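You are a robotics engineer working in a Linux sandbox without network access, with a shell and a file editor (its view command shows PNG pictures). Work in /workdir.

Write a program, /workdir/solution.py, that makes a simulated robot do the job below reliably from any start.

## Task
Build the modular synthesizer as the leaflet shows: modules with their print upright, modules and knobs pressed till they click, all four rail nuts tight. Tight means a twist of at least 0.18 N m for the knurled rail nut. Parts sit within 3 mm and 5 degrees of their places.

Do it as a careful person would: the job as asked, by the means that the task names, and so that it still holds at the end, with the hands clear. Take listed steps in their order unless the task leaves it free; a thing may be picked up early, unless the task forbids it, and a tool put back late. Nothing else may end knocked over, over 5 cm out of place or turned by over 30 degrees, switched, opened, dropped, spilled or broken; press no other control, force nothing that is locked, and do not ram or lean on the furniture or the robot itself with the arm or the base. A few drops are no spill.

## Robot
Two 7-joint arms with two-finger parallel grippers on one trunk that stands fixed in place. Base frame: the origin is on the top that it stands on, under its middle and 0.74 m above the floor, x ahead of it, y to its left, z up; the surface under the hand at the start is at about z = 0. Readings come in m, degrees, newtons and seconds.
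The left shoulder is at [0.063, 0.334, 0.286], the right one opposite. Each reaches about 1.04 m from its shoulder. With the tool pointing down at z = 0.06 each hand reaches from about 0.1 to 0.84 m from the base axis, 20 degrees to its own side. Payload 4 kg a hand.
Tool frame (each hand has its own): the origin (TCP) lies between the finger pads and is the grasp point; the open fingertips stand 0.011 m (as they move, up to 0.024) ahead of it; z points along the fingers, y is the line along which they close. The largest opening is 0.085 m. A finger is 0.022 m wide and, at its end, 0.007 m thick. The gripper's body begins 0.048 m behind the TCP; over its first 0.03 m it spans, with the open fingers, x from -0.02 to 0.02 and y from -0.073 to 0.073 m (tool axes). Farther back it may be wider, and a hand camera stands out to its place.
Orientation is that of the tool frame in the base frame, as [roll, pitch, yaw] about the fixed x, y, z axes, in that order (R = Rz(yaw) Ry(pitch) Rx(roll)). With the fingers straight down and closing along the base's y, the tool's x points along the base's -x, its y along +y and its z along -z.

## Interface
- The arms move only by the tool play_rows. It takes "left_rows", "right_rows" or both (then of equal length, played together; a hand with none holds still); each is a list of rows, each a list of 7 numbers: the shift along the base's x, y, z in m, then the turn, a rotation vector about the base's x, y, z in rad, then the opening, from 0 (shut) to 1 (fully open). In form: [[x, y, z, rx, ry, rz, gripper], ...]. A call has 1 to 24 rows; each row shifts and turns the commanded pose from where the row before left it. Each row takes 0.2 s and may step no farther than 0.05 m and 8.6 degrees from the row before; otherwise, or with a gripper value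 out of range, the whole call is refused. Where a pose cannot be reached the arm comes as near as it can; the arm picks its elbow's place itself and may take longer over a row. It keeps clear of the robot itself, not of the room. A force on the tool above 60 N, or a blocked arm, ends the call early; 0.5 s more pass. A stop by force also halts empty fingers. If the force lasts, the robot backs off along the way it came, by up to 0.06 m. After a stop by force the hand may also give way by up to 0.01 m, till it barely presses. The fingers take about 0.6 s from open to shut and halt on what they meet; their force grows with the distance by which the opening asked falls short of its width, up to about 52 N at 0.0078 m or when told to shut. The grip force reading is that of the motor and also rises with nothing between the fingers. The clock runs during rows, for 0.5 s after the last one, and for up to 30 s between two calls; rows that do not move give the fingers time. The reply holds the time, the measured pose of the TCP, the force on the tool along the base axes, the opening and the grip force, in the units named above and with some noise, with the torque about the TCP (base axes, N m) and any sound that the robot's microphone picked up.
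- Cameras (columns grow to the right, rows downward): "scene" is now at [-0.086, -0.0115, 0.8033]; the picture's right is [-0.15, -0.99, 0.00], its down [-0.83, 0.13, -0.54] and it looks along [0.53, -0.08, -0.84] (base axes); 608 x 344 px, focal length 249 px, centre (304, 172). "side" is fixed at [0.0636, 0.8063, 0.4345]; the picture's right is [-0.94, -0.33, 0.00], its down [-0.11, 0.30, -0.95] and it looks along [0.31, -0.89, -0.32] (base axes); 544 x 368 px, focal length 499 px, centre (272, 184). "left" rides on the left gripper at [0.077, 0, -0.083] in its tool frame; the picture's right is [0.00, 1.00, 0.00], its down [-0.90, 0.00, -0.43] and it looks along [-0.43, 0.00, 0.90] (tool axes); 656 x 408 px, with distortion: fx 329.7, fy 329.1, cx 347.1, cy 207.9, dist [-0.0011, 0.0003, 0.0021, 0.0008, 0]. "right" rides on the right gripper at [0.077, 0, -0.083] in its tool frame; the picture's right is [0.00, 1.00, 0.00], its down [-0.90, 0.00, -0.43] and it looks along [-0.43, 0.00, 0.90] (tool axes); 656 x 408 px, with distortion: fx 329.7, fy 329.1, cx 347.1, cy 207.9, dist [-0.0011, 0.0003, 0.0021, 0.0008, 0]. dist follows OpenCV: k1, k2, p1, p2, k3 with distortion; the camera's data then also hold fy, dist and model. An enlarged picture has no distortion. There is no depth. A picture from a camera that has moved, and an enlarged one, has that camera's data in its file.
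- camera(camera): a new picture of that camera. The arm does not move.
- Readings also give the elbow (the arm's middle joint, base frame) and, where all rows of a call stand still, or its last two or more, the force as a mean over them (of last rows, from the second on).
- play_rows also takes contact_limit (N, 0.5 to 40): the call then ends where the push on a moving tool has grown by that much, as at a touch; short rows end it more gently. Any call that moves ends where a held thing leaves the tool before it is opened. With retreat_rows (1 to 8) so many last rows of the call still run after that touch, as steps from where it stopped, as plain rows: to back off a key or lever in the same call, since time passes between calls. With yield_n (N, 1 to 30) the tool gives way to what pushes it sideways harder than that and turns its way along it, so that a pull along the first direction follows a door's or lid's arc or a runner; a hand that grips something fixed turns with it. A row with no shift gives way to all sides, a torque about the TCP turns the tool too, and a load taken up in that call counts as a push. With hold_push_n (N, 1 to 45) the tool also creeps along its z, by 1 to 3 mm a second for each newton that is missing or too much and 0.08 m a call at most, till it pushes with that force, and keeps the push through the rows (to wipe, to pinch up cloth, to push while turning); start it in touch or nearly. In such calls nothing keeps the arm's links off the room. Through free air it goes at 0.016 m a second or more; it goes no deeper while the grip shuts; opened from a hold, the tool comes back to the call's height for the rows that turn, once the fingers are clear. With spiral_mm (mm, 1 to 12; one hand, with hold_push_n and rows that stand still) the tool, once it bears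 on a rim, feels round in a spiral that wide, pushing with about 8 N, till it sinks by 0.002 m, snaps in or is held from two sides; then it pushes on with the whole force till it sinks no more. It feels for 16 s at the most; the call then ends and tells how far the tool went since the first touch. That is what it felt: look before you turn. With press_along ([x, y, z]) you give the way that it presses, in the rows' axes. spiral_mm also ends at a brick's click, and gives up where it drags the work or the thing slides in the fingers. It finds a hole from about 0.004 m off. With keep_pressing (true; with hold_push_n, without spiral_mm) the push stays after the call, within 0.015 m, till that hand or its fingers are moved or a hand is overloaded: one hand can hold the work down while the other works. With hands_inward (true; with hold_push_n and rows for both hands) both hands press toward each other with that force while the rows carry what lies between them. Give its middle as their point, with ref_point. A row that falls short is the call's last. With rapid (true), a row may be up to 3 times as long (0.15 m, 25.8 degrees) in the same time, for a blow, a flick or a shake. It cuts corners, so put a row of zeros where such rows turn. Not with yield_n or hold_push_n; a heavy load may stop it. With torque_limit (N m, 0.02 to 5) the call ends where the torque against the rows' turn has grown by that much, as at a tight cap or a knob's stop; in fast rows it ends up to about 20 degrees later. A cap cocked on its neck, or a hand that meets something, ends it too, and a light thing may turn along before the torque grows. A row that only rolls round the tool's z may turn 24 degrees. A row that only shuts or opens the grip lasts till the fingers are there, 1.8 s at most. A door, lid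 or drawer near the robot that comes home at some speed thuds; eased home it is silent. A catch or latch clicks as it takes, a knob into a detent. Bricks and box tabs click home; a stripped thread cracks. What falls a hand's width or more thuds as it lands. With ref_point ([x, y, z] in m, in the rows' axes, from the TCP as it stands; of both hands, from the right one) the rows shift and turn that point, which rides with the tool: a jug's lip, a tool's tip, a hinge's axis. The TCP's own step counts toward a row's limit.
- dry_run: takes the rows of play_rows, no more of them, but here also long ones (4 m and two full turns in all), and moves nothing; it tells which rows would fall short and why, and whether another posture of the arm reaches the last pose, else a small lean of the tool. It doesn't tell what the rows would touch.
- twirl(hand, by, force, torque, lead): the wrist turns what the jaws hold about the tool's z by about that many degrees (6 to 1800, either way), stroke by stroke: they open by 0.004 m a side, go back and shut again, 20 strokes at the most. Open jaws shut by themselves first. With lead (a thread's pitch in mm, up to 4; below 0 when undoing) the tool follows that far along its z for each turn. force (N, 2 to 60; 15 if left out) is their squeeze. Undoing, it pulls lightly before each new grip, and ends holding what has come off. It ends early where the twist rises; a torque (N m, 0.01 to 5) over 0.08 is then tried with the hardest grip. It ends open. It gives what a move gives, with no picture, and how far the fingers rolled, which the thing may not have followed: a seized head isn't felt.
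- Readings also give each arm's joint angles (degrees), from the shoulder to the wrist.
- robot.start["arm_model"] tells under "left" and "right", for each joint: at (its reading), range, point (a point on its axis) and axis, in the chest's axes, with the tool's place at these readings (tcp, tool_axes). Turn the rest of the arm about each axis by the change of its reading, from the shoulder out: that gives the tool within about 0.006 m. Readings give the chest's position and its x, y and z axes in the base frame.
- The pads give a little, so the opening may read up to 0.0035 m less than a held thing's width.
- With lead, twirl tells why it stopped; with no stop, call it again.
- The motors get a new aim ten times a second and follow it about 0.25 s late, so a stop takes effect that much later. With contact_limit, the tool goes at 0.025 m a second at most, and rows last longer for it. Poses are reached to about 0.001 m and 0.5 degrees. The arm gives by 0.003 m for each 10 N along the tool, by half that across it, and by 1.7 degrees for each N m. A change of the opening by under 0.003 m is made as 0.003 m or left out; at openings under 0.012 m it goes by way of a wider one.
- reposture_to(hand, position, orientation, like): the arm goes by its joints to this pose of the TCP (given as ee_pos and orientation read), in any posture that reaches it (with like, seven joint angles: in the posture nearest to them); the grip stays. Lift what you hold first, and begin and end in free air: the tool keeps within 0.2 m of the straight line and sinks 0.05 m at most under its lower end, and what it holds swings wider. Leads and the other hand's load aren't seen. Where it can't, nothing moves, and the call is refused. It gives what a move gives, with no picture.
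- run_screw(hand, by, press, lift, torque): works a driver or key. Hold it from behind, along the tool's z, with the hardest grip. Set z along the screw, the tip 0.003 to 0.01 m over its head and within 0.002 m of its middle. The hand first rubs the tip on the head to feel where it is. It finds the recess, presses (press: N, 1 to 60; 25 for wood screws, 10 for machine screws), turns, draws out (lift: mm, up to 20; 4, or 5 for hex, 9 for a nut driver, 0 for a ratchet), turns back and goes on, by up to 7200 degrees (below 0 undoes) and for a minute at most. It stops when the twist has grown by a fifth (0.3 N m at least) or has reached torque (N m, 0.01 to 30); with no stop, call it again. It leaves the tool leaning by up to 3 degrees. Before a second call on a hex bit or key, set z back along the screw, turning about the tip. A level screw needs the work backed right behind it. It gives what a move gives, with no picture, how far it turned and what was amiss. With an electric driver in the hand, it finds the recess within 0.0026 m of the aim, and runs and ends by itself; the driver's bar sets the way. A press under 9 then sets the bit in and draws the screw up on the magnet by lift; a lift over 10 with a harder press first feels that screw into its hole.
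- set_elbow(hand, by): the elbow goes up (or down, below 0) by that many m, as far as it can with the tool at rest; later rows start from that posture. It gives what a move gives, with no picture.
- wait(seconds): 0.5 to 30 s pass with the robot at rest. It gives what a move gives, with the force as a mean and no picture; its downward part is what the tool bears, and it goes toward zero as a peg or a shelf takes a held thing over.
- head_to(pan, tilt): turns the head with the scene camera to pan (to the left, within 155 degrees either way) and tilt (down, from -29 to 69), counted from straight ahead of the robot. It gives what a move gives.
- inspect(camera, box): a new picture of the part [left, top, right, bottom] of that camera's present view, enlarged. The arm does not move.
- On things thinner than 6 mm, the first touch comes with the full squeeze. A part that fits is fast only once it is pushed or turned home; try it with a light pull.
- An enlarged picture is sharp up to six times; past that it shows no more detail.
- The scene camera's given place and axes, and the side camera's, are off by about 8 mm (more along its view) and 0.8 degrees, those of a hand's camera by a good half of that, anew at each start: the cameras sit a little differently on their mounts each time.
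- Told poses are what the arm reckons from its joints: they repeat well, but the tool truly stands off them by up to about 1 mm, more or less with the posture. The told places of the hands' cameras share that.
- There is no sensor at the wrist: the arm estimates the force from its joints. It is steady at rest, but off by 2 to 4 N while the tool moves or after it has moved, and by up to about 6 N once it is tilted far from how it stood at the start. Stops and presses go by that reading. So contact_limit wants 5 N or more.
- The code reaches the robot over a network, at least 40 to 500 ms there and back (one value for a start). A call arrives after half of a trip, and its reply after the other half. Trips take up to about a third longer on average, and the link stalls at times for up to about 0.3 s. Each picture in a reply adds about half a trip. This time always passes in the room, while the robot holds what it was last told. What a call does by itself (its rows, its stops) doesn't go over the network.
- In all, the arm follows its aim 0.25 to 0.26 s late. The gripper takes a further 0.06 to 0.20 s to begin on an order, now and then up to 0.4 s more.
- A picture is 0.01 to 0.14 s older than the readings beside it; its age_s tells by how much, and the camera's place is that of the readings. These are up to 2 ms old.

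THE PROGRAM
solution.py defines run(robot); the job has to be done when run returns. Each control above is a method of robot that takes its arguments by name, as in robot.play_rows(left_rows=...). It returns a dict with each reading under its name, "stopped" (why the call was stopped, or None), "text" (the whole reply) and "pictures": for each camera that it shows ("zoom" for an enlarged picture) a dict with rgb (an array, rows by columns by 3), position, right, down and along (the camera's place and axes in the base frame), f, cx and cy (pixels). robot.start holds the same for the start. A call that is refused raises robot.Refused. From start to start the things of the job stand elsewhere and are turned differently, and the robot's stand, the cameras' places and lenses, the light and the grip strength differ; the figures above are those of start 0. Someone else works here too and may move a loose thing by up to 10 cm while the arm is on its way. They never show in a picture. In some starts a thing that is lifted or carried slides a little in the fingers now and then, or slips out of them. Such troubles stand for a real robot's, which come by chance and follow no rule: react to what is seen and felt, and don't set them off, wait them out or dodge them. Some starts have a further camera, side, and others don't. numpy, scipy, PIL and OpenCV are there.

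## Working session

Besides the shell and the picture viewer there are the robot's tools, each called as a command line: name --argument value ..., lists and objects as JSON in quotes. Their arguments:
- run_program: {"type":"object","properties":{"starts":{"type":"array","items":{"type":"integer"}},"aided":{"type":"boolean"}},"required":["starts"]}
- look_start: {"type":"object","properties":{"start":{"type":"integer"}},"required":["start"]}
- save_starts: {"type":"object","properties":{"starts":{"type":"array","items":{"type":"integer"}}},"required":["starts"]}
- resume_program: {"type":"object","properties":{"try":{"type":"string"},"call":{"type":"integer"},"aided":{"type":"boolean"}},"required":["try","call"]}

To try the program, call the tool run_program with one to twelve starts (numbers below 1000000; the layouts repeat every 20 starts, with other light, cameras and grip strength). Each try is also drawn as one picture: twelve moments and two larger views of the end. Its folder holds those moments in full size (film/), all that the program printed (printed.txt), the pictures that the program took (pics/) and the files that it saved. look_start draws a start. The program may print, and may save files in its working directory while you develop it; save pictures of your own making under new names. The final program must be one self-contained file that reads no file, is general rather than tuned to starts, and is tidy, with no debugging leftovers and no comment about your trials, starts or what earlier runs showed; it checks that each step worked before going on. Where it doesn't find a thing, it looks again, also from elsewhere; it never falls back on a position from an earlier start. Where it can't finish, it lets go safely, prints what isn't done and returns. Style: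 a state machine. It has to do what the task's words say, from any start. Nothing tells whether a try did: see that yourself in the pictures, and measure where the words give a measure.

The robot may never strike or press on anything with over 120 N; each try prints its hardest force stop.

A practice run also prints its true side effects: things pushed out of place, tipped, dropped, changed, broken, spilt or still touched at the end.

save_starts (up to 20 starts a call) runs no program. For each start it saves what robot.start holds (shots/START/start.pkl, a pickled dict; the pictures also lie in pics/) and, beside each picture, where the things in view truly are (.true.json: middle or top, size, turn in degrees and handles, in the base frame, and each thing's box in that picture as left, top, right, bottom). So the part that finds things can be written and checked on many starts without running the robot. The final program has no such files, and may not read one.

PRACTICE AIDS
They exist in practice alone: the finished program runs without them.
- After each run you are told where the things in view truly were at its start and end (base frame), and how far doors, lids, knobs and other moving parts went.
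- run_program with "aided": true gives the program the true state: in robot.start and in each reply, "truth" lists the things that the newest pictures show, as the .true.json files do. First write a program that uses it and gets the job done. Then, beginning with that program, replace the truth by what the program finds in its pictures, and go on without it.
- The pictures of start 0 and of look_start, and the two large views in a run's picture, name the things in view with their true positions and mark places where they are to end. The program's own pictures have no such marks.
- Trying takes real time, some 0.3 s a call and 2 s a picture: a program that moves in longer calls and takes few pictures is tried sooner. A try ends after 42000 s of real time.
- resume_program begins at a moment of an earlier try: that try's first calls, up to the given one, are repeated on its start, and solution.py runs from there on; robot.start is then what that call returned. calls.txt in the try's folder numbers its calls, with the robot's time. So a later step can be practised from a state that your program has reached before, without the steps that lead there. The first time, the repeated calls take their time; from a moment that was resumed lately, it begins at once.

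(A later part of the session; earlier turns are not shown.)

```bash
cd /workdir && cat src/f_plan.py; cat dev.sh w/hooks.py w/snap.py
```

```text
# ---------------------------------------------------------------- planning

HOVER, RELEASE = 0.03, 0.007
RESTAGE = 6.0


def lean_of(pose):
    """As in `pointing`."""
    return float(np.degrees(np.arctan2(pose[2, 0], -pose[2, 2])))


def way_up(pose):
    """The way nearest to upright along which the open fingers leave what lies between them."""
    return unit(Z - pose[:3, 1] * pose[2, 1])


Plan = collections.namedtuple("Plan", "hand hold cost direct")


class Planner:
    """Chooses holds, places to set things down, places to look from, and ways between them."""

    def __init__(self, rig, bench):
        self.rig, self.bench = rig, bench

    def ease(self, hand, pose):
        """As the hand's own ease, also a little higher up and clear of the other arm at rest."""
        other = self.rig.other(hand)
        arm = np.linspace(other.shoulder[:2], other.rest[:2, 3], 6)
        tool = pose[:2, 3] - np.outer((0, 0.15, WRIST_TO_TCP), pose[:2, 2])
        apart = np.linalg.norm(arm[:, None] - tool, axis=-1).min()
        return min(hand.ease(pose), hand.ease(shifted(pose, 0.07 * Z)), (apart - 0.15) / 0.08)

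    def strain(self, hand, pose, shape, relief):
        """What a pose of the tool costs in reach and in clearance; infinite where it cannot be taken."""
        points = apply(pose, shape)
        gap = relief.gap(points)
        if gap < 0.0007:
            return np.inf
        ease = self.ease(hand, pose)
        if ease < 0.1:
            return np.inf
        crowding = sum(cost * (relief.gap(points, margin) < 0.0007) for margin, cost in ((1, 5), (2, 2), (4, 0.7)))
        return 4 * (1 - ease) ** 2 + crowding + 0.5 * (gap < 0.002) + abs(lean_of(pose)) / 25

    # fitting and setting down

    def delivery(self, hand, part, symmetry, grip, hold, relief, place=None):
        """The best (cost, place, goal) to which this hand can bring a part that it holds so."""
        case = self.bench.case
        shape = tool_shape(hold.width + RELEASE, hold.width)
        best = (np.inf, None, None)
        for rank, place in enumerate([place] if place else case.open_places(part)):
            for angle in symmetry:
                goal = case.pose @ place.pose @ flat(0, 0, 0, angle)
                tool = goal @ grip
                askew = abs(wrap(tool_yaw(tool) - yaw_of(case.pose) - 90, 180))
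                if part.reach < 0.05 and askew > 21:
                    continue
                cost = 0.05 * rank + (askew / 25) ** 2 * (part.reach < 0.05)
                if part is NUT:
                    cost += abs(hand.wrist_turn(tool)) / 180
                if cost < best[0]:
                    best = min(best, (cost + self.strain(hand, tool, shape, relief), place, goal), key=lambda b: b[0])
            if best[0] < 0.05 * rank + 0.8:
                break
        return best

    def fitting_holds(self, thing, relief):
        """Each (cost, hand, hold) with which the thing could be fitted if it stood upright, the best first."""
        holds = [hold for hold in thing.part.holds(np.eye(4)) if hold.straight and hold.cost == 0]
        takers = [(self.delivery(hand, thing.part, thing.symmetry, hold.grip, hold, relief)[0], hand, hold)
                  for hand in self.rig.hands for hold in holds[::6 if len(thing.symmetry) > 2 else 1]]
        return sorted((taker for taker in takers if taker[0] < np.inf), key=lambda taker: taker[0])

    def postures(self, part, grip, hold):
        """How a held part can be set on the mat: (cost, lean of the tool, its height, whether the part lies)."""
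        standing = lean_of(grip)
        options = [(rest / 9, standing - np.sign(standing) * rest, False)
                   for rest in range(0, part.settles + 1, 9) if rest == 0 or abs(standing) > rest + 25]
        if part.lying_height and abs(standing) > 40:
            options.append((12, standing - np.sign(standing) * 90, True))
        postures = []
        for cost, lean, lies in options:
            if -40 <= lean <= 62:
                tool = frame(pointing(0, lean))
                part_depth = -apply(tool @ inverse(grip), part.shape())[:, 2].min()
                drop = max(0.0, 0.0012 - apply(tool, tool_shape(hold.opening, hold.width))[:, 2].min() - part_depth)
                if drop < 0.004:
                    postures.append((cost + 700 * drop + abs(lean) / 25, lean, MAT_TOP + part_depth + drop, lies))
        return sorted(postures)

    def staging(self, hand, thing, grip, hold, relief, takers, start):
        """The best (cost, pose of the tool) for setting a held thing down so that the next hold is better."""
        part, case = thing.part, self.bench.case
        shape, body = tool_shape(hold.opening, hold.width), part.shape()
        ticks = [np.arange(-half + 0.03, half - 0.029, 0.02) for half in MAT_HALF]
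        spots = apply(self.bench.mat, np.stack(np.meshgrid(*ticks, 0), axis=-1).reshape(-1, 3))
        spots = spots[relief.height(spots, 12) < MAT_TOP + 0.001]
        goal = (case.pose @ case.open_places(part)[0].pose)[:3, 3]
        detours = 2 * np.linalg.norm(spots - start, axis=1) + np.linalg.norm(spots - goal, axis=1)
        if part.reach < 0.05:
            detours += sum(cost * (relief.height(spots, margin) > MAT_TOP + 0.001) for margin, cost in ((18, 1.5), (26, 0.5)))
        best = (np.inf, None)
        for (cost, lean, height, lies), index in itertools.product(self.postures(part, grip, hold), np.argsort(detours)):
            if cost + detours[index] >= best[0]:
                continue
            for yaw in range(0, 360, 15):
                tool = frame(pointing(yaw, lean))
                tool[:3, 3] = [*(spots[index] - apply(tool @ inverse(grip), part.middle))[:2], height]
                total = cost + detours[index] + abs(wrap(yaw - tool_yaw(hand.pose))) / 720
                if total >= best[0] or hand.ease(tool) < 0.1:
                    continue
                placed = tool @ inverse(grip)
                outline = apply(placed, body)
                if relief.height(outline, 4).max() > MAT_TOP + 0.001 or relief.height(outline).min() < MAT_TOP - 0.001:
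                    continue
                total += self.strain(hand, tool, shape, relief) - abs(lean) / 25
                if total < best[0]:
                    total += self.righting(part, placed, relief) if lies else self.retaking(placed, takers, relief)
                    best = min(best, (total, tool), key=lambda b: b[0])
            if best[0] < cost + detours[index] + 0.4:
                break
        return best

    def retaking(self, pose, takers, relief):
        """How much more than the least it costs to take a part that stands there and to fit it."""
        best, pose = np.inf, upright(pose)
        for cost, hand, hold in takers:
            if cost - takers[0][0] < best and hand.ease(pose @ hold.grip) > 0.2:
                strain = self.strain(hand, pose @ hold.grip, tool_shape(hold.opening, hold.width), relief)
                best = min(best, cost - takers[0][0] + strain)
        return best

    def righting(self, part, pose, relief):
        """What it costs to take a part that lies there from its top's side, so as to stand it up."""
        closing = pose[:3, :3].T @ unit(np.cross(pose[:3, 2], Z))
        holds = [Hold(part.pinch_height * Z, sign * closing, part.width, 0.009, 0.0035, lean)
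                 for sign in (1, -1) for lean in (-68, 68)]
        tool = next(pose @ hold.grip for hold in holds if -30 < lean_of(pose @ hold.grip) < 0)
        return min(self.strain(hand, tool, tool_shape(holds[0].opening, part.width), relief) for hand in self.rig.hands)

    def grasp(self, thing, lean=False):
        """Which hand takes a thing, how, and whether it goes straight to the case; None where no hold has room."""
        part, relief = thing.part, self.bench.relief(thing, lean=lean)
        grasps = []
        for hold in part.holds(thing.pose):
            tool = thing.pose @ hold.grip
            for hand in self.rig.hands:
                if -40 <= lean_of(tool) <= 62 and hand.ease(tool) > 0.1:
                    cost = hold.cost + self.strain(hand, tool, tool_shape(hold.opening, hold.width), relief)
                    cost += 0.6 * (hand is not self.rig.working) + abs(wrap(tool_yaw(tool) - tool_yaw(hand.pose))) / 500
                    cost += 4 * sum(hand is h and angle_between(tool[:3, 0] - tool[:3, 2], p[:3, 0] - p[:3, 2]) < 15
                                    for h, p in thing.tried)
                    grasps += [(cost, hand, hold)] if cost < np.inf else []
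        grasps.sort(key=lambda grasp: grasp[0])
        best = Plan(None, None, np.inf, False)
        for cost, hand, hold in grasps:
            if hold.straight and cost < best.cost:
                cost += self.delivery(hand, part, thing.symmetry, hold.grip, hold, relief)[0]
                best = min(best, Plan(hand, hold, cost, True), key=lambda plan: plan.cost)
        if best.cost > RESTAGE:
            takers, tried = self.fitting_holds(thing, relief), collections.Counter()
            more = RESTAGE + min([np.inf] + [taker[0] for taker in takers])
            bounds = [(cost + more + min([np.inf] + [p[0] for p in self.postures(part, hold.grip, hold)]), cost, hand, hold)
                      for cost, hand, hold in grasps if cost + more < best.cost]
            for bound, cost, hand, hold in sorted(bounds, key=lambda entry: entry[0]):
                if bound < best.cost - 0.5 and tried[hand] < 5:
                    tried[hand] += 1
                    cost += more + self.staging(hand, thing, hold.grip, hold, relief, takers, thing.middle)[0]
                    best = min(best, Plan(hand, hold, cost, False), key=lambda plan: plan.cost)
        return best if best.hand else None

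    # looking and moving

    def stations(self, thing, hands):
        """(hand, pose) from which a thing shows well, the best first."""
        part, relief, screen = thing.part, self.bench.relief(), self.bench.relief(without=thing)
        outline = apply(thing.pose, part.shape(0.05))
        outline = outline[outline[:, 2] > np.median(outline[:, 2]) - 0.001]
        options = []
        for hand, yaw, lean in itertools.product(hands, range(0, 360, 30), (0, 15, 30, -12)):
            if part is RAIL:
                yaw = yaw_of(thing.pose) + 90 + (yaw + 60) // 180 * 180 + wrap(yaw, 180) / 6
            pose = hand.camera_at(thing.middle, part.distance, pointing(yaw, lean), (0.53, 0.36))
            ease = self.ease(hand, pose)
            if ease > 0.1 and relief.gap(apply(pose, tool_shape(FULL_OPENING, FULL_OPENING)), 5) > 0.012:
                eye = (pose @ hand.mount)[:3, 3]
                cost = (2 * (1 - ease) + 8 * screen.hides(eye, outline).mean() + abs(lean - 8) / 40
                        + abs(wrap(yaw - tool_yaw(hand.pose))) / 300 + 0.6 * (hand is not self.rig.working)
                        + 1.5 * np.linalg.norm(pose[:2, 3] - hand.shoulder[:2])
                        + 3 * sum(np.linalg.norm(eye - other) < 0.06 for other in thing.poor_eyes))
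                options.append((cost, hand, pose))
        return [option[1:] for option in sorted(options, key=lambda option: option[0])]

    def side_steps(self, hand, pose):
        """Poses for a second picture of a part that leans or lies, a little aside from the first."""
        relief, shape = self.bench.relief(), tool_shape(FULL_OPENING, FULL_OPENING)
        along = unit(pose[:3, 2] * [1, 1, 0])
        poses = [shifted(hand.pose, 0.07 * turn(Z, angle) @ along) for angle in (0, 180, 45, -45, 135, -135, 90, -90)]
        return [aside for aside in poses if self.ease(hand, aside) > 0.1 and relief.gap(apply(aside, shape), 5) > 0.012
                and not relief.hides((aside @ hand.mount)[:3, 3], pose[:3, 3] + 0.03 * Z)]

    def twirling(self, hand, nut):
        """The tool's pose straight over a nut, with the wrist free to turn both ways."""
        grip = Hold(NUT.pinch_height * Z, Y, NUT.width, 0, NUT.pinch_depth).grip
        tools = [flat(*nut[:3, 3], yaw) @ grip for yaw in range(0, 360, 5)]
        return min(tools, key=lambda tool: abs(wrap(tool_yaw(tool) - tool_yaw(hand.pose)))
                   + 3 * max(0.0, abs(hand.wrist_turn(tool)) - 140))

    @staticmethod
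    def within_reach(hand, pose):
        """The pose, drawn toward or away from the shoulder till the arm holds it with ease."""
        way = unit((pose[:3, 3] - hand.shoulder) * [1, 1, 0])
        for shift in sorted(np.arange(-0.3, 0.3, 0.01), key=abs):
            if hand.ease(shifted(pose, shift * way)) > 0.3:
                return shifted(pose, shift * way)
        return pose

    @staticmethod
    def arc(hand, start, end, radii):
        """Poses on a curve round the shoulder, with the wrist between two distances from it."""
        (_, _, spin), = hand.legs([end]) if np.allclose(start, hand.pose) else hand.legs([start, end])[1:]
        wrists = [hand.wrist(start), hand.wrist(end)]
        swing = wrap(heading(wrists[1]) - heading(wrists[0]))
        shares = np.linspace(0, 1, int(abs(swing) / 25) + 2)
        poses = sweep(start, end, spin, shares)
        for share, pose in zip(shares, poses):
            radius = np.clip(np.interp(share, (0, 1), [np.hypot(*wrist[:2]) for wrist in wrists]), *radii)
            wrist = hand.shoulder + radius * turn(Z, heading(wrists[0]) + share * swing)[:, 0]
            pose[:2, 3] = (wrist + WRIST_TO_TCP * pose[:3, 2])[:2]
        return poses

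    def routes(self, hand, end, load, without=None):
        """Ways to a pose, no higher than the things under the tool and its load ask; the best first."""
        relief, start = self.bench.relief(without), hand.pose
        shape = np.vstack([tool_shape(round(hand.width, 3), round(hand.width, 3)), load])
        options = []
        for radii in (None, (0.33, 0.6), (0.33, 0.47), (0.33, 0.36)):
            corners = [start] + (self.arc(hand, start, end, radii) if radii else []) + [end]
            height = max(pose[2, 3] + 0.014 - relief.gap(apply(pose, shape), 5) for pose in [start] + hand.steps(corners, 0.012))
            way = [shifted(pose, Z * max(0.0, height - pose[2, 3])) for pose in corners] + [end]
            way = [pose for pose, last in zip(way, [start] + way) if not np.allclose(pose, last, atol=2e-4)] or [end]
            steps = hand.steps(way, 0.04)
            ease = min([hand.ease(pose) for pose in steps[1:-1]] + [1])
            spans = [np.hypot(*hand.wrist(pose)[:2]) for pose in [start] + steps]
            cramped = max(0.0, min(spans[0], spans[-1], 0.32) - min(spans) - 0.02) + max(0.0, 0.08 - ease)
            if height < 0.42:
                options.append((len(steps) + 60 * max(0.0, height - max(start[2, 3], end[2, 3])) + 200 * cramped, way))
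            if not cramped and height < 0.2:
                break
        return [way for _, way in sorted(options, key=lambda option: option[0])]
#!/bin/bash
# dev.sh ["python lines"]: builds the logging version
cd /workdir; cat src/[a-z]_*.py w/snap.py w/hooks.py > solution.py; for a in "$@"; do echo "$a" >> solution.py; done
python -m py_compile solution.py && rm -rf __pycache__

import sys as _sys, time as _time, traceback as _tb, builtins as _bi
_N=[0]; _LOG=open('log.txt','w',buffering=1); _T0=_time.time(); VERBOSE=False; RESUME=None; STOP=lambda job,state:False
def log(*a): _bi.print(*a,file=_LOG)
def print(*a): log('!!',*a); _bi.print(*a) if 'done' in a[0] or 'built' in a[0] else 0
def mm(p): return '['+' '.join('%.1f'%(1000*x) for x in np.ravel(p))+']'
def ps(p): return mm(p[:3,3])+' yaw %.2f tilt %.2f'%(yaw_of(p),tilt_of(p))
def dp(d): return mm(d[:3,3])+str(np.round(Rotation.from_matrix(d[:3,:3]).as_rotvec(degrees=True),2))
_call=Rig.call
def _logged(self,control,**a):
    try: r=_call(self,control,**a)
    except Trouble as e:
        _N[0]+=1; log('   REFUSED',e); raise
    _N[0]+=1
    if control in('play_rows','twirl','wait','reposture_to','set_elbow'):
        h='left' if 'left_rows' in a or a.get('hand')=='left' else 'right'
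        extra=[x for x in r['text'].split('\n') if x and not x.startswith(('left_','right_','chest','head','clock','left joints','right joints','stopped'))]
        opt={k:v for k,v in a.items() if not k.endswith('_rows') and k not in('hand','press_along')}
        n=len(a.get(h+'_rows',[]))
        if control=='set_elbow': extra.append(np.int32(r[h+'_joint angles']))
        if extra or opt or VERBOSE or r['stopped']: log(f"   [{_N[0]} t{r['clock']}] {h[0]} {control[:5]}{n} {opt} p{mm(r[h+'_ee_pos'])} o{r[h+'_orientation']} F{r[h+'_ft_force']} w{r[h+'_gripper_width']} {(r['stopped'] or '').replace('the force on the tool changed by as much as was asked','TOUCH').split('; the commanded')[0][:150]} {extra or ''}")
        if r.get('pictures') and not _N[0]%50: log('   pictures in reply',list(r['pictures']))
    if control=='dry_run' and 'would fall' in r['text']: log(f'   [{_N[0]}] dry:',r['text'][:170].replace('\n',' '))
    return r
Rig.call=_logged
_look=Hand.look
def _look2(self,*a,**k):
    v=_look(self,*a,**k); v.n=_N[0]; v.tag=_sys._getframe(1).f_code.co_name
    cv2.imwrite('v%04d.png'%v.n,(v.rgb[:,:,::-1]*255+.5).astype(np.uint8))
    _pk.dump(dict(n=v.n,tag=v.tag,hand=self.name,focal=v.focal,centre=v.centre,pose=v.pose,tool=v.tool,mount=self.mount,width=self.width),open('views.pkl','ab'))
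    return v
Hand.look=_look2
_LAST=['']; _fp=fit_pose
def fit_pose(views,model,pose,*a,**k):
    f=_fp(views,model,pose,*a,**k)
    if _sys._getframe(1).f_code.co_name=='shows_fitted': _LAST[0]=dp(inverse(pose)@f.pose)+' share %.2f'%f.share
    return f
def _wrap(cls,name,show):
    f=getattr(cls,name)
    def g(self,*a,**k):
        t=_time.process_time(); r=f(self,*a,**k); t=_time.process_time()-t
        try: log('   ',name,show(self,r,*a,**k),'(%.1fs)'%t if t>3 else '')
        except Exception as e: log('   ',name,'logerr',repr(e))
        return r
    setattr(cls,name,g)
for _c in (Module,Rail,RoundPart): _wrap(_c,'measure',lambda s,f,V,g,*a:'v%s %s %s share %.2f'%([v.n for v in V],s.name,ps(f.pose),f.share))
_wrap(Part,'refine',lambda s,f,v,p,*a:'v%d moved %s yaw %.2f share %.2f'%(v.n,mm(f.pose[:3,3]-p[:3,3]),wrap(yaw_of(f.pose)-yaw_of(p)),f.share))
_wrap(Part,'in_hand',lambda s,f,v,g,h:'v%d %s share %.2f'%(v.n,dp(inverse(frame(v.tool[:3,:3],apply(v.tool@inverse(g),h.point)))@f.pose@g@frame(None,apply(inverse(g),h.point))),f.share))
_wrap(Case,'refine',lambda s,f,v,p,*a:'case v%d %s moved %s yaw %.2f share %.2f doubt %.2f'%(v.n,ps(f.pose),mm(f.pose[:3,3]-p[:3,3]),wrap(yaw_of(f.pose)-yaw_of(p)),f.share,f.doubt*1000))
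_wrap(Case,'shows_fitted',lambda s,r,v,p,g:'v%d %s %s'%(v.n,p.label,r)+' '+_LAST[0])
_wrap(Planner,'grasp',lambda s,p,t,**k:str(k or '')+'None' if p is None else '%s cost %.1f direct %s lean %.0f yaw %.0f'%(p.hand.name,p.cost,p.direct,lean_of(t.pose@p.hold.grip),tool_yaw(t.pose@p.hold.grip)))
_wrap(Bench,'take_in',lambda s,r,v,**k:'v%d '%v.n+' '.join('%s%.1f(%d,%d)'%(t.part.name[:2],t.score,*t.middle[:2]*1000) for t in s.loose))
def _state(name):
    f=getattr(Job,name)
    def g(self):
        st=State[name.upper()]; dump_job(self,st,_N[0])
        extra=''
        if name=='find': extra=self.thing.part.name+' '+mm(self.thing.middle)
        if name in('press','tighten','release') and self.grip is not None: extra='offsets '+mm(self.offsets(0))
        if name=='seat': extra=self.place.label+' offsets '+mm(self.offsets(self.thing.part.overlook))
        if name=='choose': extra=' '.join('%s elbow %.2f j%s'%(h.name[0],h.reading('elbow')[2],np.int32(h.reading('joint angles'))) for h in [self.rig.working] if h)
        log('%s [%d t%.0f real %.0f] %s'%(name.upper(),_N[0],self.rig.readings['clock'],_time.time()-_T0,extra))
        if STOP(self,st): return State.END
        r=f(self)
        if name=='calibrate': log('    case',ps(self.case.pose),[dp(inverse(NOMINAL_MOUNT)@h.mount) for h in self.rig.hands])
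        return r
    setattr(Job,name,g)
for _s in State:
    if _s.name!='END': _state(_s.name.lower())
def run(robot):
    try:
        if RESUME:
            job,st,n=load_job('/workdir/runs/'+RESUME[0],RESUME[1],RESUME[2] if len(RESUME)>2 else None,robot); assert n==RESUME[1],n
            _N[0]=n; job.rig.readings=robot.start; job.run(st)
        else: Job(robot).run()
    except Exception:
        log(_tb.format_exc()); raise

import pickle as _pk, io as _io, zlib as _zl
_G=globals()
class _P(_pk.Pickler):
    def persistent_id(self,o):
        if isinstance(o,Part): return ('part',o.name)
        if isinstance(o,State): return ('state',o.name)
        if isinstance(o,type) and _G.get(o.__name__) is o and o.__name__ in ('Job','Rig','Hand','Bench','Case','Planner','Thing','Place','Hold','Box','Drum','Edges','Relief','View','Fit','Plan'): return ('class',o.__name__)
        if o is self.robot: return ('robot',0)
        if isinstance(o,np.ndarray) and o.dtype==np.uint8 and o.ndim==3: return ('zeros',o.shape)
class _U(_pk.Unpickler):
    def persistent_load(self,k):
        if k[0]=='part': return {p.name:p for p in MODULES+[RAIL,NUT,KNOB]}[k[1]]
        if k[0]=='state': return State[k[1]]
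        if k[0]=='class': return _G[k[1]]
        if k[0]=='zeros': return np.zeros(k[1],np.uint8)
        return self.robot
def dump_job(job,state,n,path='jobs.pkl'):
    b=_io.BytesIO(); p=_P(b,4); p.robot=job.rig.robot; p.dump((job,state))
    with open(path,'ab') as f: _pk.dump((n,state.name,_zl.compress(b.getvalue(),1)),f)
def list_jobs(d):
    out=[]; f=open(d+'/jobs.pkl','rb')
    while True:
        try: out.append(_pk.load(f))
        except Exception: return out
def load_job(d,n,state=None,robot=None):
    J=[j for j in list_jobs(d) if j[0]<=n and state in (None,j[1])]; j=[x for x in J if x[0]==J[-1][0]][0]
    u=_U(_io.BytesIO(_zl.decompress(j[2]))); u.robot=robot
    job,st=u.load(); return job,st,j[0]
```

```bash
cd /workdir && ./dev.sh && tail -5 solution.py && cp -r src bak/src2
```

```text
            job,st,n=load_job('/workdir/runs/'+RESUME[0],RESUME[1],RESUME[2] if len(RESUME)>2 else None,robot); assert n==RESUME[1],n
            _N[0]=n; job.rig.readings=robot.start; job.run(st)
        else: Job(robot).run()
    except Exception:
        log(_tb.format_exc()); raise
```

run_program --starts '[0,22,28,33]' --aided true

```text
start 0: the program ran to its end; ended at 3417 s after 1803 calls; force stops 0; side effects: none; picture: runs/016_start0/film.png
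truly, at the start (base frame, m): module case middle [0.35, -0.15, 0.046], turned -90.0 degrees; clamp rail middle [0.475, -0.15, 0.017], turned -91.0 degrees; clamp rail middle [0.525, -0.15, 0.017], turned -89.0 degrees; oscillator module middle [0.507, 0.086, 0.035], turned -24.0 degrees; wobbler module middle [0.342, 0.27, 0.035], turned 24.0 degrees; filter module middle [0.482, 0.277, 0.035], turned -138.0 degrees; envelope module middle [0.485, -0.385, 0.035], turned -90.0 degrees; output module middle [0.32, 0.085, 0.035], turned -90.0 degrees; knurled rail nut middle [0.439, -0.452, 0.019], turned -172.0 degrees; knurled rail nut middle [0.457, -0.563, 0.019], turned -95.0 degrees; knurled rail nut middle [0.585, -0.505, 0.019], turned 157.0 degrees; knurled rail nut middle [0.552, -0.576, 0.019], turned 161.0 degrees; module knob middle [0.22, -0.375, 0.009], turned -24.0 degrees; module knob middle [0.332, -0.591, 0.02], turned -1.0 degrees; module knob middle [0.398, -0.458, 0.02], turned 122.0 degrees; module knob middle [0.22, -0.537, 0.009], turned -175.0 degrees
truly, at the end (base frame, m): module case middle [0.35, -0.15, 0.046], turned -90.0 degrees; clamp rail middle [0.289, -0.149, 0.063], turned -90.0 degrees; clamp rail middle [0.41, -0.149, 0.063], turned -90.0 degrees; oscillator module middle [0.35, -0.054, 0.053], turned -90.0 degrees; wobbler module middle [0.35, -0.104, 0.053], turned -90.0 degrees; filter module middle [0.35, -0.153, 0.053], turned -90.0 degrees; envelope module middle [0.35, -0.206, 0.053], turned -90.0 degrees; output module middle [0.35, -0.254, 0.053], turned -90.0 degrees; knurled rail nut middle [0.29, -0.009, 0.076], turned 137.0 degrees; knurled rail nut middle [0.411, -0.009, 0.076], turned 46.0 degrees; knurled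 rail nut middle [0.41, -0.291, 0.076], turned 160.0 degrees; knurled rail nut middle [0.289, -0.291, 0.076], turned 169.0 degrees; module knob middle [0.22, -0.375, 0.009], turned -24.0 degrees; module knob middle [0.386, -0.254, 0.068], turned -90.0 degrees; module knob middle [0.386, -0.104, 0.068], turned -90.0 degrees; module knob middle [0.314, -0.206, 0.068], turned -90.0 degrees
Not done: upper knob of the oscillator module

start 22: the program ran to its end; ended at 2189 s after 1464 calls; force stops 0; side effects: none; picture: runs/016_start22/film.png
truly, at the start (base frame, m): module case middle [0.35, -0.15, 0.046], turned -90.0 degrees; clamp rail middle [0.475, -0.15, 0.017], turned -91.0 degrees; clamp rail middle [0.525, -0.15, 0.017], turned -89.0 degrees; oscillator module middle [0.485, 0.095, 0.035], turned -90.0 degrees; wobbler module middle [0.352, 0.221, 0.035], turned 148.0 degrees; filter module middle [0.517, 0.285, 0.035], turned 62.0 degrees; envelope module middle [0.485, -0.385, 0.035], turned -90.0 degrees; output module middle [0.32, 0.085, 0.035], turned -90.0 degrees; knurled rail nut middle [0.599, -0.541, 0.009], turned 69.0 degrees; knurled rail nut middle [0.51, -0.567, 0.019], turned -33.0 degrees; knurled rail nut middle [0.475, -0.468, 0.019], turned 80.0 degrees; knurled rail nut middle [0.549, -0.455, 0.019], turned 84.0 degrees; module knob middle [0.245, -0.479, 0.02], turned -128.0 degrees; module knob middle [0.203, -0.563, 0.009], turned 87.0 degrees; module knob middle [0.216, -0.418, 0.009], turned -155.0 degrees; module knob middle [0.335, -0.43, 0.02], turned -99.0 degrees
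truly, at the end (base frame, m): module case middle [0.35, -0.15, 0.046], turned -90.0 degrees; clamp rail middle [0.289, -0.15, 0.063], turned 90.0 degrees; clamp rail middle [0.411, -0.15, 0.063], turned -90.0 degrees; oscillator module middle [0.35, -0.053, 0.053], turned -90.0 degrees; wobbler module middle [0.35, -0.104, 0.053], turned -90.0 degrees; filter module middle [0.35, -0.153, 0.053], turned -90.0 degrees; envelope module middle [0.35, -0.206, 0.053], turned -90.0 degrees; output module middle [0.35, -0.254, 0.053], turned -90.0 degrees; knurled rail nut middle [0.599, -0.541, 0.01], turned 69.0 degrees; knurled rail nut middle [0.51, -0.567, 0.019], turned -33.0 degrees; knurled rail nut middle [0.475, -0.468, 0.019], turned 80.0 degrees; knurled rail nut middle [0.549, -0.455, 0.019], turned 84.0 degrees; module knob middle [0.245, -0.479, 0.02], turned -128.0 degrees; module knob middle [0.203, -0.563, 0.009], turned 87.0 degrees; module knob middle [0.216, -0.418, 0.009], turned -155.0 degrees; module knob middle [0.335, -0.43, 0.02], turned -99.0 degrees
Not done: upper rail, lower left rail nut, lower right rail nut, upper left rail nut, upper right rail nut, upper knob of the oscillator module, lower knob of the oscillator module, upper knob of the wobbler module, upper knob of the filter module, lower knob of the filter module, upper knob of the envelope module, lower knob of the envelope module, upper knob of the output module

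start 28: the program ran to its end; ended at 2977 s after 1439 calls; force stops 0; side effects: none; picture: runs/016_start28/film.png
truly, at the start (base frame, m): module case middle [0.3, 0.0, 0.046], turned -90.0 degrees; clamp rail middle [0.425, 0.0, 0.017], turned -91.0 degrees; clamp rail middle [0.475, 0.0, 0.017], turned -89.0 degrees; oscillator module middle [0.455, 0.234, 0.035], turned -41.0 degrees; wobbler module middle [0.231, 0.325, 0.035], turned 64.0 degrees; filter module middle [0.437, 0.421, 0.035], turned 58.0 degrees; envelope module middle [0.51, -0.256, 0.035], turned -173.0 degrees; output module middle [0.27, 0.235, 0.035], turned -90.0 degrees; knurled rail nut middle [0.391, -0.37, 0.019], turned 90.0 degrees; knurled rail nut middle [0.464, -0.424, 0.019], turned -162.0 degrees; knurled rail nut middle [0.438, -0.245, 0.019], turned -25.0 degrees; knurled rail nut middle [0.429, -0.313, 0.019], turned -148.0 degrees; module knob middle [0.271, -0.261, 0.02], turned -32.0 degrees; module knob middle [0.366, -0.48, 0.009], turned -8.0 degrees; module knob middle [0.364, -0.42, 0.02], turned 99.0 degrees; module knob middle [0.186, -0.423, 0.02], turned 131.0 degrees
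truly, at the end (base frame, m): module case middle [0.3, 0.0, 0.046], turned -90.0 degrees; clamp rail middle [0.239, -0.001, 0.063], turned -90.0 degrees; clamp rail middle [0.36, -0.001, 0.063], turned 90.0 degrees; oscillator module middle [0.3, 0.096, 0.053], turned -90.0 degrees; wobbler module middle [0.3, 0.045, 0.053], turned -90.0 degrees; filter module middle [0.3, -0.003, 0.053], turned -90.0 degrees; envelope module middle [0.3, -0.056, 0.053], turned -90.0 degrees; output module middle [0.3, -0.104, 0.053], turned -90.0 degrees; knurled rail nut middle [0.36, -0.141, 0.076], turned -149.0 degrees; knurled rail nut middle [0.361, 0.141, 0.076], turned -150.0 degrees; knurled rail nut middle [0.24, 0.141, 0.076], turned -135.0 degrees; knurled rail nut middle [0.239, -0.141, 0.076], turned 158.0 degrees; module knob middle [0.336, -0.105, 0.068], turned -89.0 degrees; module knob middle [0.336, -0.003, 0.068], turned -90.0 degrees; module knob middle [0.264, -0.056, 0.068], turned -91.0 degrees; module knob middle [0.336, 0.096, 0.068], turned -89.0 degrees
The synthesizer is built.

start 33: the program ran to its end; ended at 2397 s after 1605 calls; force stops 0; side effects: none; picture: runs/016_start33/film.png
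truly, at the start (base frame, m): module case middle [0.347, -0.256, 0.046], turned -91.0 degrees; clamp rail middle [0.472, -0.258, 0.017], turned -91.0 degrees; clamp rail middle [0.522, -0.259, 0.017], turned -90.0 degrees; oscillator module middle [0.486, -0.013, 0.035], turned -91.0 degrees; wobbler module middle [0.307, 0.147, 0.035], turned 111.0 degrees; filter module middle [0.487, 0.087, 0.035], turned -91.0 degrees; envelope module middle [0.48, -0.493, 0.035], turned -91.0 degrees; output module middle [0.474, 0.181, 0.035], turned 59.0 degrees; knurled rail nut middle [0.461, -0.565, 0.019], turned 94.0 degrees; knurled rail nut middle [0.504, -0.676, 0.019], turned 83.0 degrees; knurled rail nut middle [0.579, -0.6, 0.019], turned 55.0 degrees; knurled rail nut middle [0.568, -0.701, 0.019], turned -34.0 degrees; module knob middle [0.282, -0.579, 0.02], turned -128.0 degrees; module knob middle [0.279, -0.686, 0.02], turned -55.0 degrees; module knob middle [0.185, -0.432, 0.009], turned -87.0 degrees; module knob middle [0.181, -0.537, 0.009], turned 103.0 degrees
truly, at the end (base frame, m): module case middle [0.348, -0.256, 0.046], turned -91.0 degrees; clamp rail middle [0.46, -0.211, 0.019], turned -76.0 degrees; clamp rail middle [0.286, -0.255, 0.063], turned -91.0 degrees; oscillator module middle [0.349, -0.16, 0.053], turned -91.0 degrees; wobbler module middle [0.348, -0.211, 0.053], turned -91.0 degrees; filter module middle [0.347, -0.259, 0.053], turned -91.0 degrees; envelope module middle [0.347, -0.312, 0.053], turned -91.0 degrees; output module middle [0.346, -0.361, 0.053], turned -91.0 degrees; knurled rail nut middle [0.461, -0.565, 0.019], turned 94.0 degrees; knurled rail nut middle [0.504, -0.676, 0.019], turned 83.0 degrees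; knurled rail nut middle [0.579, -0.6, 0.019], turned 55.0 degrees; knurled rail nut middle [0.568, -0.701, 0.019], turned -34.0 degrees; module knob middle [0.282, -0.579, 0.02], turned -128.0 degrees; module knob middle [0.279, -0.686, 0.02], turned -55.0 degrees; module knob middle [0.185, -0.432, 0.009], turned -87.0 degrees; module knob middle [0.181, -0.537, 0.009], turned 103.0 degrees
Not done: upper rail, lower left rail nut, lower right rail nut, upper left rail nut, upper right rail nut, upper knob of the oscillator module, lower knob of the oscillator module, upper knob of the wobbler module, upper knob of the filter module, lower knob of the filter module, upper knob of the envelope module, lower knob of the envelope module, upper knob of the output module
```

```bash
cd /workdir; for s in 0 22 28 33; do echo == $s; grep -c . runs/016_start$s/log.txt; grep '^!!' runs/016_start$s/log.txt | sort | uniq -c | sort -rn | cut -c1-220; tail -2 runs/016_start$s/log.txt | cut -c1-200; done
```

```text
== 0
1365
     27 !! plan: there is no room to take the knob
     21 !! grasp: the fingers did not close on the clamp rail
      4 !! plan: there is no room to take the clamp rail
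      4 !! approach: the clamp rail is not where it was
      1 !! stage: the right hand was stopped: stopped in row 9 (right hand): the held thing left the tool; the commanded pose is now the measured one
      1 !! seat: the clamp rail did not go into its place
      1 !! check: the upper rail does not show in its place
      1 !! check: the lower rail does not show in its place
      1 !! Not done: upper knob of the oscillator module
LEAVE [1801 t3409 real 6936] 
!! Not done: upper knob of the oscillator module
== 22
1034
     28 !! approach: the clamp rail is not where it was
     24 !! grasp: the fingers did not close on the clamp rail
      4 !! check: the upper rail does not show in its place
      1 !! plan: there is no room to take the clamp rail
      1 !! check: the output module does not show in its place
      1 !! check: the lower rail does not show in its place
      1 !! align: the clamp rail did not come to rest over its place
      1 !! Not done: upper rail, lower left rail nut, lower right rail nut, upper left rail nut, upper right rail nut, upper knob of the oscillator module, lower knob of the oscillator module, upper knob of the wobbler m
LEAVE [1462 t2184 real 3133] 
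!! Not done: upper rail, lower left rail nut, lower right rail nut, upper left rail nut, upper right rail nut, upper knob of the oscillator module, lower knob of the oscillator module, upper knob of t
== 28
1042
      9 !! plan: there is no room to take the clamp rail
      6 !! stage: the right hand has no way there
      5 !! grasp: the fingers did not close on the clamp rail
      3 !! plan: there is no room to take the knob
      2 !! check: the upper rail does not show in its place
      1 !! check: the lower rail does not show in its place
      1 !! approach: the wobbler module is not where it was
      1 !! align: the right hand was stopped: stopped in row 1 (right hand): the held thing left the tool; the commanded pose is now the measured one
      1 !! The synthesizer is built.
   [1439 t2976.5] r repos0 {'position': [0.3, -0.52, 0.28], 'orientation': [180.0, 0.0, -40.00000000000001], 'like': [-38.360245689685705, 20.0, 0.0, 105.0, 0.0, 55.0, -1.639754310314288]} p[300.2 -52
!! The synthesizer is built.
== 33
1096
     42 !! grasp: the fingers did not close on the clamp rail
      5 !! stage: there is no room to set the clamp rail down
      5 !! plan: there is no room to take the clamp rail
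      3 !! seat: the clamp rail did not go into its place
      3 !! approach: the clamp rail is not where it was
      1 !! check: the lower rail does not show in its place
      1 !! align: the right hand was stopped: stopped in row 8 (right hand): the held thing left the tool; the commanded pose is now the measured one
      1 !! Not done: upper rail, lower left rail nut, lower right rail nut, upper left rail nut, upper right rail nut, upper knob of the oscillator module, lower knob of the oscillator module, upper knob of the wobbler m
LEAVE [1603 t2392 real 3530] 
!! Not done: upper rail, lower left rail nut, lower right rail nut, upper left rail nut, upper right rail nut, upper knob of the oscillator module, lower knob of the oscillator module, upper knob of t
```

View /workdir/runs/016_start28/film.png

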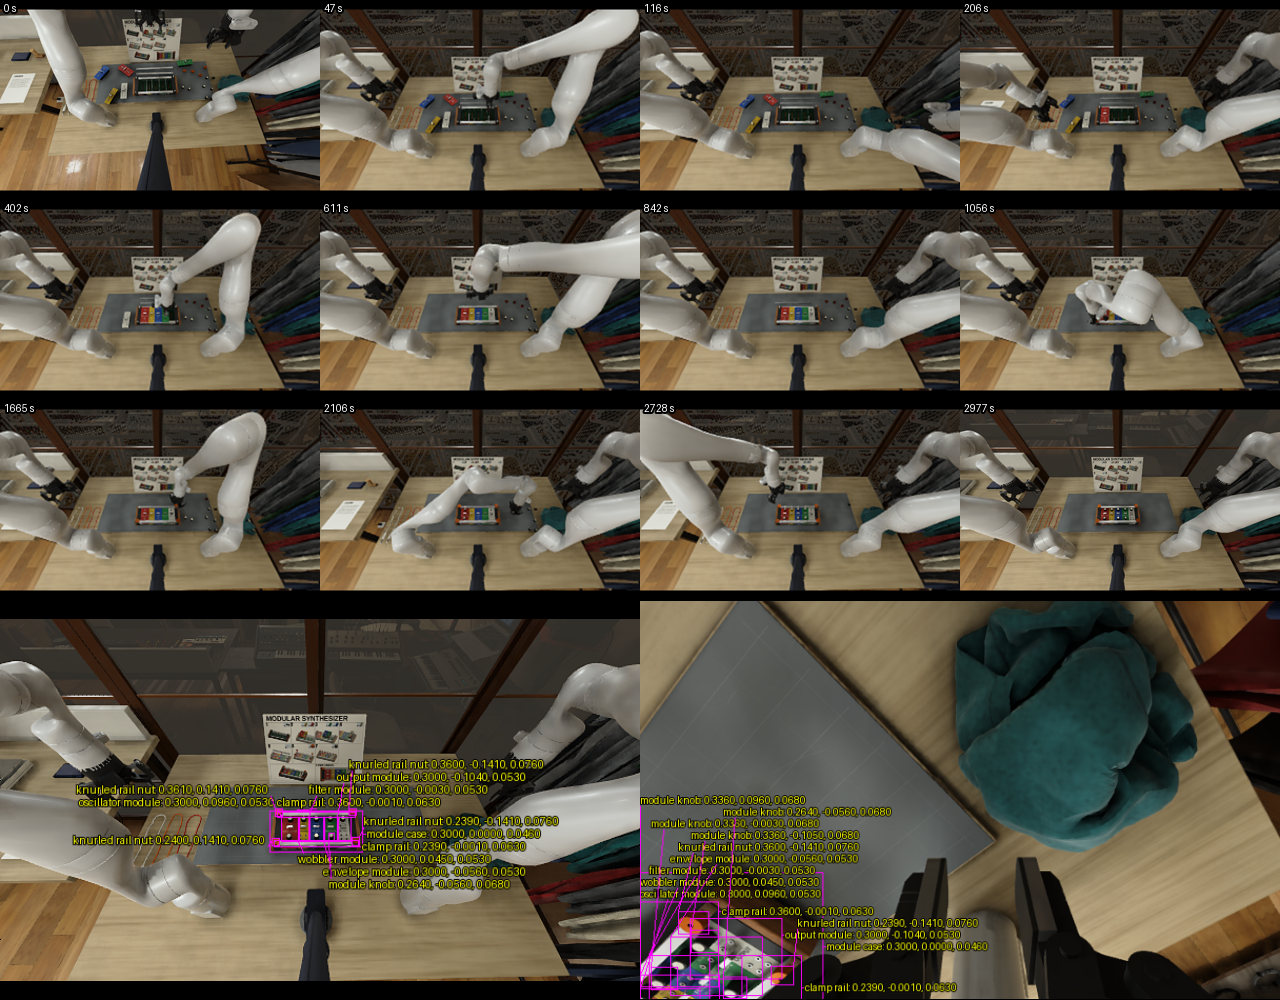

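```bash
cd /workdir && grep -v take_in runs/016_start28/log.txt | awk '/FIND.*clamp rail/{f=1} f' | head -150 | cut -c1-210
```

```text
FIND [291 t466 real 782] clamp rail [423.3 2.1 22.0]
    measure v[296] clamp rail [424.9 -4.8 12.0] yaw 89.32 tilt 3.78 share 0.84 
PLAN [296 t473 real 793] 
    grasp right cost 0.8 direct True lean 4 yaw 269 
APPROACH [296 t473 real 793] 
    refine v300 moved [-0.3 4.5 -0.0] yaw -0.24 share 0.74 
GRASP [300 t481 real 802] 
   [304 t488.1] r play_8 {'contact_limit': 10} p[425.0 71.3 42.5] o[-180.0, -3.7, 89.1] F[-1.6, -1.1, -1.0] w0.0264  
ALIGN [306 t492 real 824] 
    in_hand v309 [0.2 -0.2 5.2][-0.   -3.8  -0.02] share 0.75 
    refine case v310 [299.2 -0.8 10.8] yaw -90.13 tilt 0.18 moved [-0.7 -0.0 0.5] yaw -0.02 share 0.87 doubt 0.16 
    in_hand v313 [-0.0 -0.0 0.0][-0.   -0.    0.01] share 0.82 
    refine case v314 [299.2 -0.9 11.1] yaw -90.13 tilt 0.12 moved [-0.0 -0.1 0.3] yaw 0.00 share 0.86 doubt 0.16 
SEAT [314 t498 real 841] lower rail offsets [-0.4 0.2 0.2 0.4 0.2 -0.8]
   [316 t503.6] r play_11 {'contact_limit': 6} p[238.8 71.2 88.9] o[179.9, -3.8, 89.9] F[-0.6, -1.5, 2.2] w0.0148 stopped in row 11 (right hand): TOUCH 
   [317 t505.3] r play_5 {'hold_push_n': 7} p[238.8 71.2 88.9] o[179.9, -3.8, 89.9] F[-1.2, -3.1, 7.1] w0.0148  
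RELEASE [317 t505 real 868] offsets [-0.0 0.3 0.2 -0.1 0.3 0.7]
   [318 t506.8] r play_4 {'hold_push_n': 3} p[238.8 71.0 88.9] o[179.9, -3.8, 89.9] F[-0.9, -1.2, 0.0] w0.0148  
CHECK [319 t508 real 881] 
    refine case v321 [299.0 -0.8 11.0] yaw -90.12 tilt 0.12 moved [-0.3 0.1 -0.2] yaw 0.01 share 0.92 doubt 0.11 
    shows_fitted v322 lower rail False [0.2 -0.2 3.2][0.04 0.01 0.04] share 0.97 
!! check: the lower rail does not show in its place
RECOVER [322 t510 real 885] 
CHOOSE [327 t516 real 893] r elbow 0.69 j[ 51  15 -11 110  -1  46  28]
FIND [327 t516 real 893] clamp rail [238.4 -0.5 68.5]
    measure v[331] clamp rail [238.7 -0.9 57.5] yaw -90.14 tilt 0.00 share 0.96 
CHOOSE [331 t521 real 903] r elbow 0.71 j[ 73   3  -9 111  17  61 -80]
FIND [331 t521 real 903] clamp rail [472.1 0.0 22.0]
    measure v[335] clamp rail [475.1 -4.9 11.5] yaw 90.74 tilt 3.71 share 0.83 
PLAN [335 t526 real 912] 
    grasp right cost 0.8 direct True lean 4 yaw -89 
APPROACH [335 t526 real 912] 
   [338 t533.0] r set_e0 {'by': 0.2} p[474.2 67.9 72.7] o[179.9, -3.7, 90.5] F[-0.8, -0.4, 0.0] w0.0852  ['right hand out of reach, approached as far as the arm can: row 1', array([ 35,  48, -11,  79,   7,  50,
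    refine v340 moved [-0.5 4.7 -0.0] yaw -0.28 share 0.75 
GRASP [340 t535 real 921] 
   [346 t545.1] r play_8 {'contact_limit': 10} p[474.2 72.0 43.7] o[179.9, -3.7, 90.5] F[1.2, 0.4, 2.4] w0.0256  
ALIGN [348 t548 real 944] 
    in_hand v351 [0.1 -0.1 4.4][ 0.   -4.95  0.01] share 0.83 
    refine case v352 [299.2 -0.4 11.2] yaw -90.07 tilt 0.11 moved [0.2 0.4 0.3] yaw 0.05 share 0.88 doubt 0.18 
    in_hand v355 [-0.0 -0.0 0.0][-0.   -0.    0.01] share 0.76 
    refine case v356 [299.5 -0.6 11.3] yaw -90.08 tilt 0.09 moved [0.3 -0.3 0.0] yaw -0.01 share 0.88 doubt 0.18 
SEAT [356 t555 real 961] upper rail offsets [-1.1 -0.7 2.0 0.1 -0.7 -0.3]
   [359 t561.2] r play_11 {'contact_limit': 6} p[360.7 70.8 94.5] o[-180.0, -5.2, 89.8] F[-0.4, -0.2, -1.2] w0.0148 stopped in row 9 (right hand): TOUCH 
   [360 t562.9] r play_5 {'hold_push_n': 7} p[360.9 71.2 89.2] o[180.0, -4.6, 89.7] F[-1.5, -1.4, 5.4] w0.0148  
RELEASE [360 t563 real 988] offsets [-0.3 -0.2 2.0 0.9 -0.2 0.6]
   [361 t564.4] r play_4 {'hold_push_n': 3} p[360.8 71.1 89.2] o[-180.0, -4.7, 89.8] F[-0.5, -0.6, 1.5] w0.0148  
CHECK [362 t566 real 1002] 
    refine case v364 [299.9 -0.6 11.3] yaw -89.96 tilt 0.03 moved [0.5 0.0 0.1] yaw 0.12 share 0.82 doubt 0.13 
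    shows_fitted v365 upper rail False [0.9 -0.0 3.3][0.03 0.21 0.04] share 0.93 
!! check: the upper rail does not show in its place
RECOVER [365 t568 real 1005] 
CHOOSE [370 t573 real 1013] r elbow 0.67 j[ 34  24 -16  97   0  52  40]
FIND [370 t573 real 1013] clamp rail [360.5 -0.5 68.8]
    measure v[374] clamp rail [360.8 -5.5 60.3] yaw -89.91 tilt 4.39 share 0.89 
PLAN [374 t578 real 1022] 
    grasp right cost 0.8 direct True lean 4 yaw -90 
APPROACH [374 t578 real 1022] 
    refine v378 moved [-0.2 4.7 -0.0] yaw -0.22 share 0.68 
GRASP [378 t586 real 1030] 
   [384 t596.6] r play_8 {'contact_limit': 10} p[360.4 70.5 92.3] o[-179.9, -4.4, 89.8] F[-0.4, 0.2, 1.7] w0.026  
!! grasp: the fingers did not close on the clamp rail
RECOVER [386 t600 real 1053] 
   [390 t604.2] r set_e0 {'by': 0.2} p[359.2 39.0 208.5] o[180.0, -10.0, 89.9] F[-0.8, 1.2, -1.1] w0.026  ['right hand out of reach, approached as far as the arm can: row 1', array([ 30,  25, -23,  97,   4,  52
CHOOSE [392 t606 real 1062] r elbow 0.67 j[ 30  25 -23  97   4  52  36]
FIND [392 t606 real 1062] clamp rail [360.7 -1.7 71.3]
    measure v[396] clamp rail [361.1 -7.7 70.4] yaw -90.09 tilt 0.09 share 0.80 
PLAN [396 t611 real 1073] 
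    grasp right cost 0.7 direct True lean 0 yaw 90 
APPROACH [396 t611 real 1073] 
    refine v400 moved [0.1 5.5 -0.0] yaw -0.05 share 0.55 
GRASP [400 t620 real 1081] 
   [403 t625.6] r play_8 {'contact_limit': 10} p[361.4 -75.8 96.9] o[179.9, 0.1, -90.2] F[-0.7, -1.3, 2.1] w0.026  
!! grasp: the fingers did not close on the clamp rail
RECOVER [405 t629 real 1092] 
CHOOSE [410 t634 real 1100] r elbow 0.67 j[  58   25   14   94    1   67 -135]
FIND [410 t634 real 1100] clamp rail [361.3 -2.2 81.4]
    measure v[414] clamp rail [361.2 -1.3 57.5] yaw -89.95 tilt 0.00 share 0.96 
PLAN [414 t639 real 1111] 
    grasp left cost 1.7 direct True lean -0 yaw -90 
APPROACH [414 t639 real 1111] 
    refine v420 moved [-0.5 0.3 0.0] yaw 0.22 share 0.75 
GRASP [420 t653 real 1124] 
   [426 t663.1] l play_8 {'contact_limit': 10} p[360.0 73.3 84.1] o[179.8, 0.0, 90.5] F[0.3, -0.3, -0.3] w0.026  
ALIGN [428 t666 real 1148] 
    in_hand v431 [0.1 0.1 -0.0][ 0.   -0.    0.05] share 0.67 
    refine case v432 [298.8 -0.2 11.7] yaw -90.08 tilt 0.03 moved [-1.1 0.3 0.4] yaw -0.12 share 0.81 doubt 0.19 
SEAT [432 t668 real 1154] upper rail offsets [1.0 -0.7 -0.9 1.2 -0.7 -0.4]
   [434 t673.6] l play_11 {'contact_limit': 6} p[360.1 74.0 84.0] o[179.9, 0.3, 90.0] F[-0.3, -0.1, 2.6] w0.0148  
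   [435 t675.4] l play_5 {'hold_push_n': 7} p[360.3 74.1 83.9] o[179.9, 0.3, 90.0] F[-0.6, 0.3, 6.1] w0.0148  
RELEASE [435 t675 real 1176] offsets [0.8 0.1 -1.1 1.0 0.1 -0.1]
   [436 t676.9] l play_4 {'hold_push_n': 3} p[359.2 74.2 84.1] o[179.9, 0.3, 90.1] F[0.2, 0.4, 1.1] w0.0148  
CHECK [437 t678 real 1191] 
    refine case v439 [299.0 0.2 11.1] yaw -89.95 tilt 0.18 moved [0.2 0.4 -0.6] yaw 0.13 share 0.82 doubt 0.16 
    shows_fitted v440 upper rail False [-0.2 -0.7 3.5][-0.01  0.1  -0.12] share 0.79 
!! check: the upper rail does not show in its place
RECOVER [440 t680 real 1195] 
CHOOSE [445 t686 real 1203] l elbow 0.67 j[  57   25   12   96    2   66 -136]
FIND [445 t686 real 1203] clamp rail [359.0 0.2 68.5]
    measure v[449] clamp rail [359.1 0.2 49.5] yaw 90.02 tilt 0.00 share 1.00 
PLAN [449 t691 real 1213] 
    grasp None 
    grasp {'lean': True}None 
!! plan: there is no room to take the clamp rail
RECOVER [449 t691 real 1213] 
CHOOSE [449 t691 real 1213] l elbow 0.69 j[ 61  14  -4 100  17  62 -83]
FIND [449 t691 real 1213] clamp rail [359.1 0.2 60.5]
    measure v[453] clamp rail [359.0 0.2 49.5] yaw 90.00 tilt 0.00 share 1.00 
PLAN [453 t695 real 1219] 
    grasp None 
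    grasp {'lean': True}None 
!! plan: there is no room to take the clamp rail
RECOVER [453 t695 real 1219] 
CHOOSE [453 t695 real 1219] l elbow 0.69 j[ 60  14  -4 101  17  61 -82]
FIND [453 t695 real 1219] clamp rail [359.0 0.2 60.5]
    measure v[457] clamp rail [359.1 0.2 53.5] yaw 90.00 tilt 0.00 share 1.00 
PLAN [457 t699 real 1226] 
    grasp None 
    grasp {'lean': True}None 
!! plan: there is no room to take the clamp rail
RECOVER [457 t699 real 1226] 
CHOOSE [457 t699 real 1226] l elbow 0.69 j[ 60  14  -4 101  17  61 -82]
FIND [457 t699 real 1226] clamp rail [359.1 0.2 64.5]
    measure v[461] clamp rail [359.0 0.2 53.5] yaw 90.02 tilt 0.00 share 1.00 
PLAN [461 t702 real 1233] 
    grasp None 
    grasp {'lean': True}None 
!! plan: there is no room to take the clamp rail
RECOVER [461 t702 real 1233] 
CHOOSE [461 t702 real 1233] l elbow 0.69 j[ 61  14  -4 101  17  62 -83]
FIND [461 t702 real 1233] clamp rail [359.0 0.2 64.5]
    measure v[465] clamp rail [359.0 0.2 53.5] yaw 90.02 tilt 0.00 share 1.00 
PLAN [465 t706 real 1240] 
    grasp None 
    grasp {'lean': True}None 
!! plan: there is no room to take the clamp rail
RECOVER [465 t706 real 1240] 
CHOOSE [465 t706 real 1240] l elbow 0.69 j[ 60  14  -4 100  17  62 -82]
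FIND [465 t706 real 1240] clamp rail [359.0 0.2 64.5]
    measure v[469] clamp rail [358.9 0.2 53.5] yaw 90.02 tilt 0.00 share 1.00 
PLAN [469 t710 real 1246] 
    grasp None 
    grasp {'lean': True}None 
!! plan: there is no room to take the clamp rail
RECOVER [469 t710 real 1246] 
CHOOSE [469 t710 real 1246] l elbow 0.69 j[ 61  14  -4 100  17  62 -83]
FIND [469 t710 real 1246] clamp rail [358.9 0.2 64.5]
    measure v[473] clamp rail [358.8 0.2 49.5] yaw 90.01 tilt 0.00 share 1.00 
PLAN [473 t714 real 1253] 
    grasp None 
    grasp {'lean': True}None 
```

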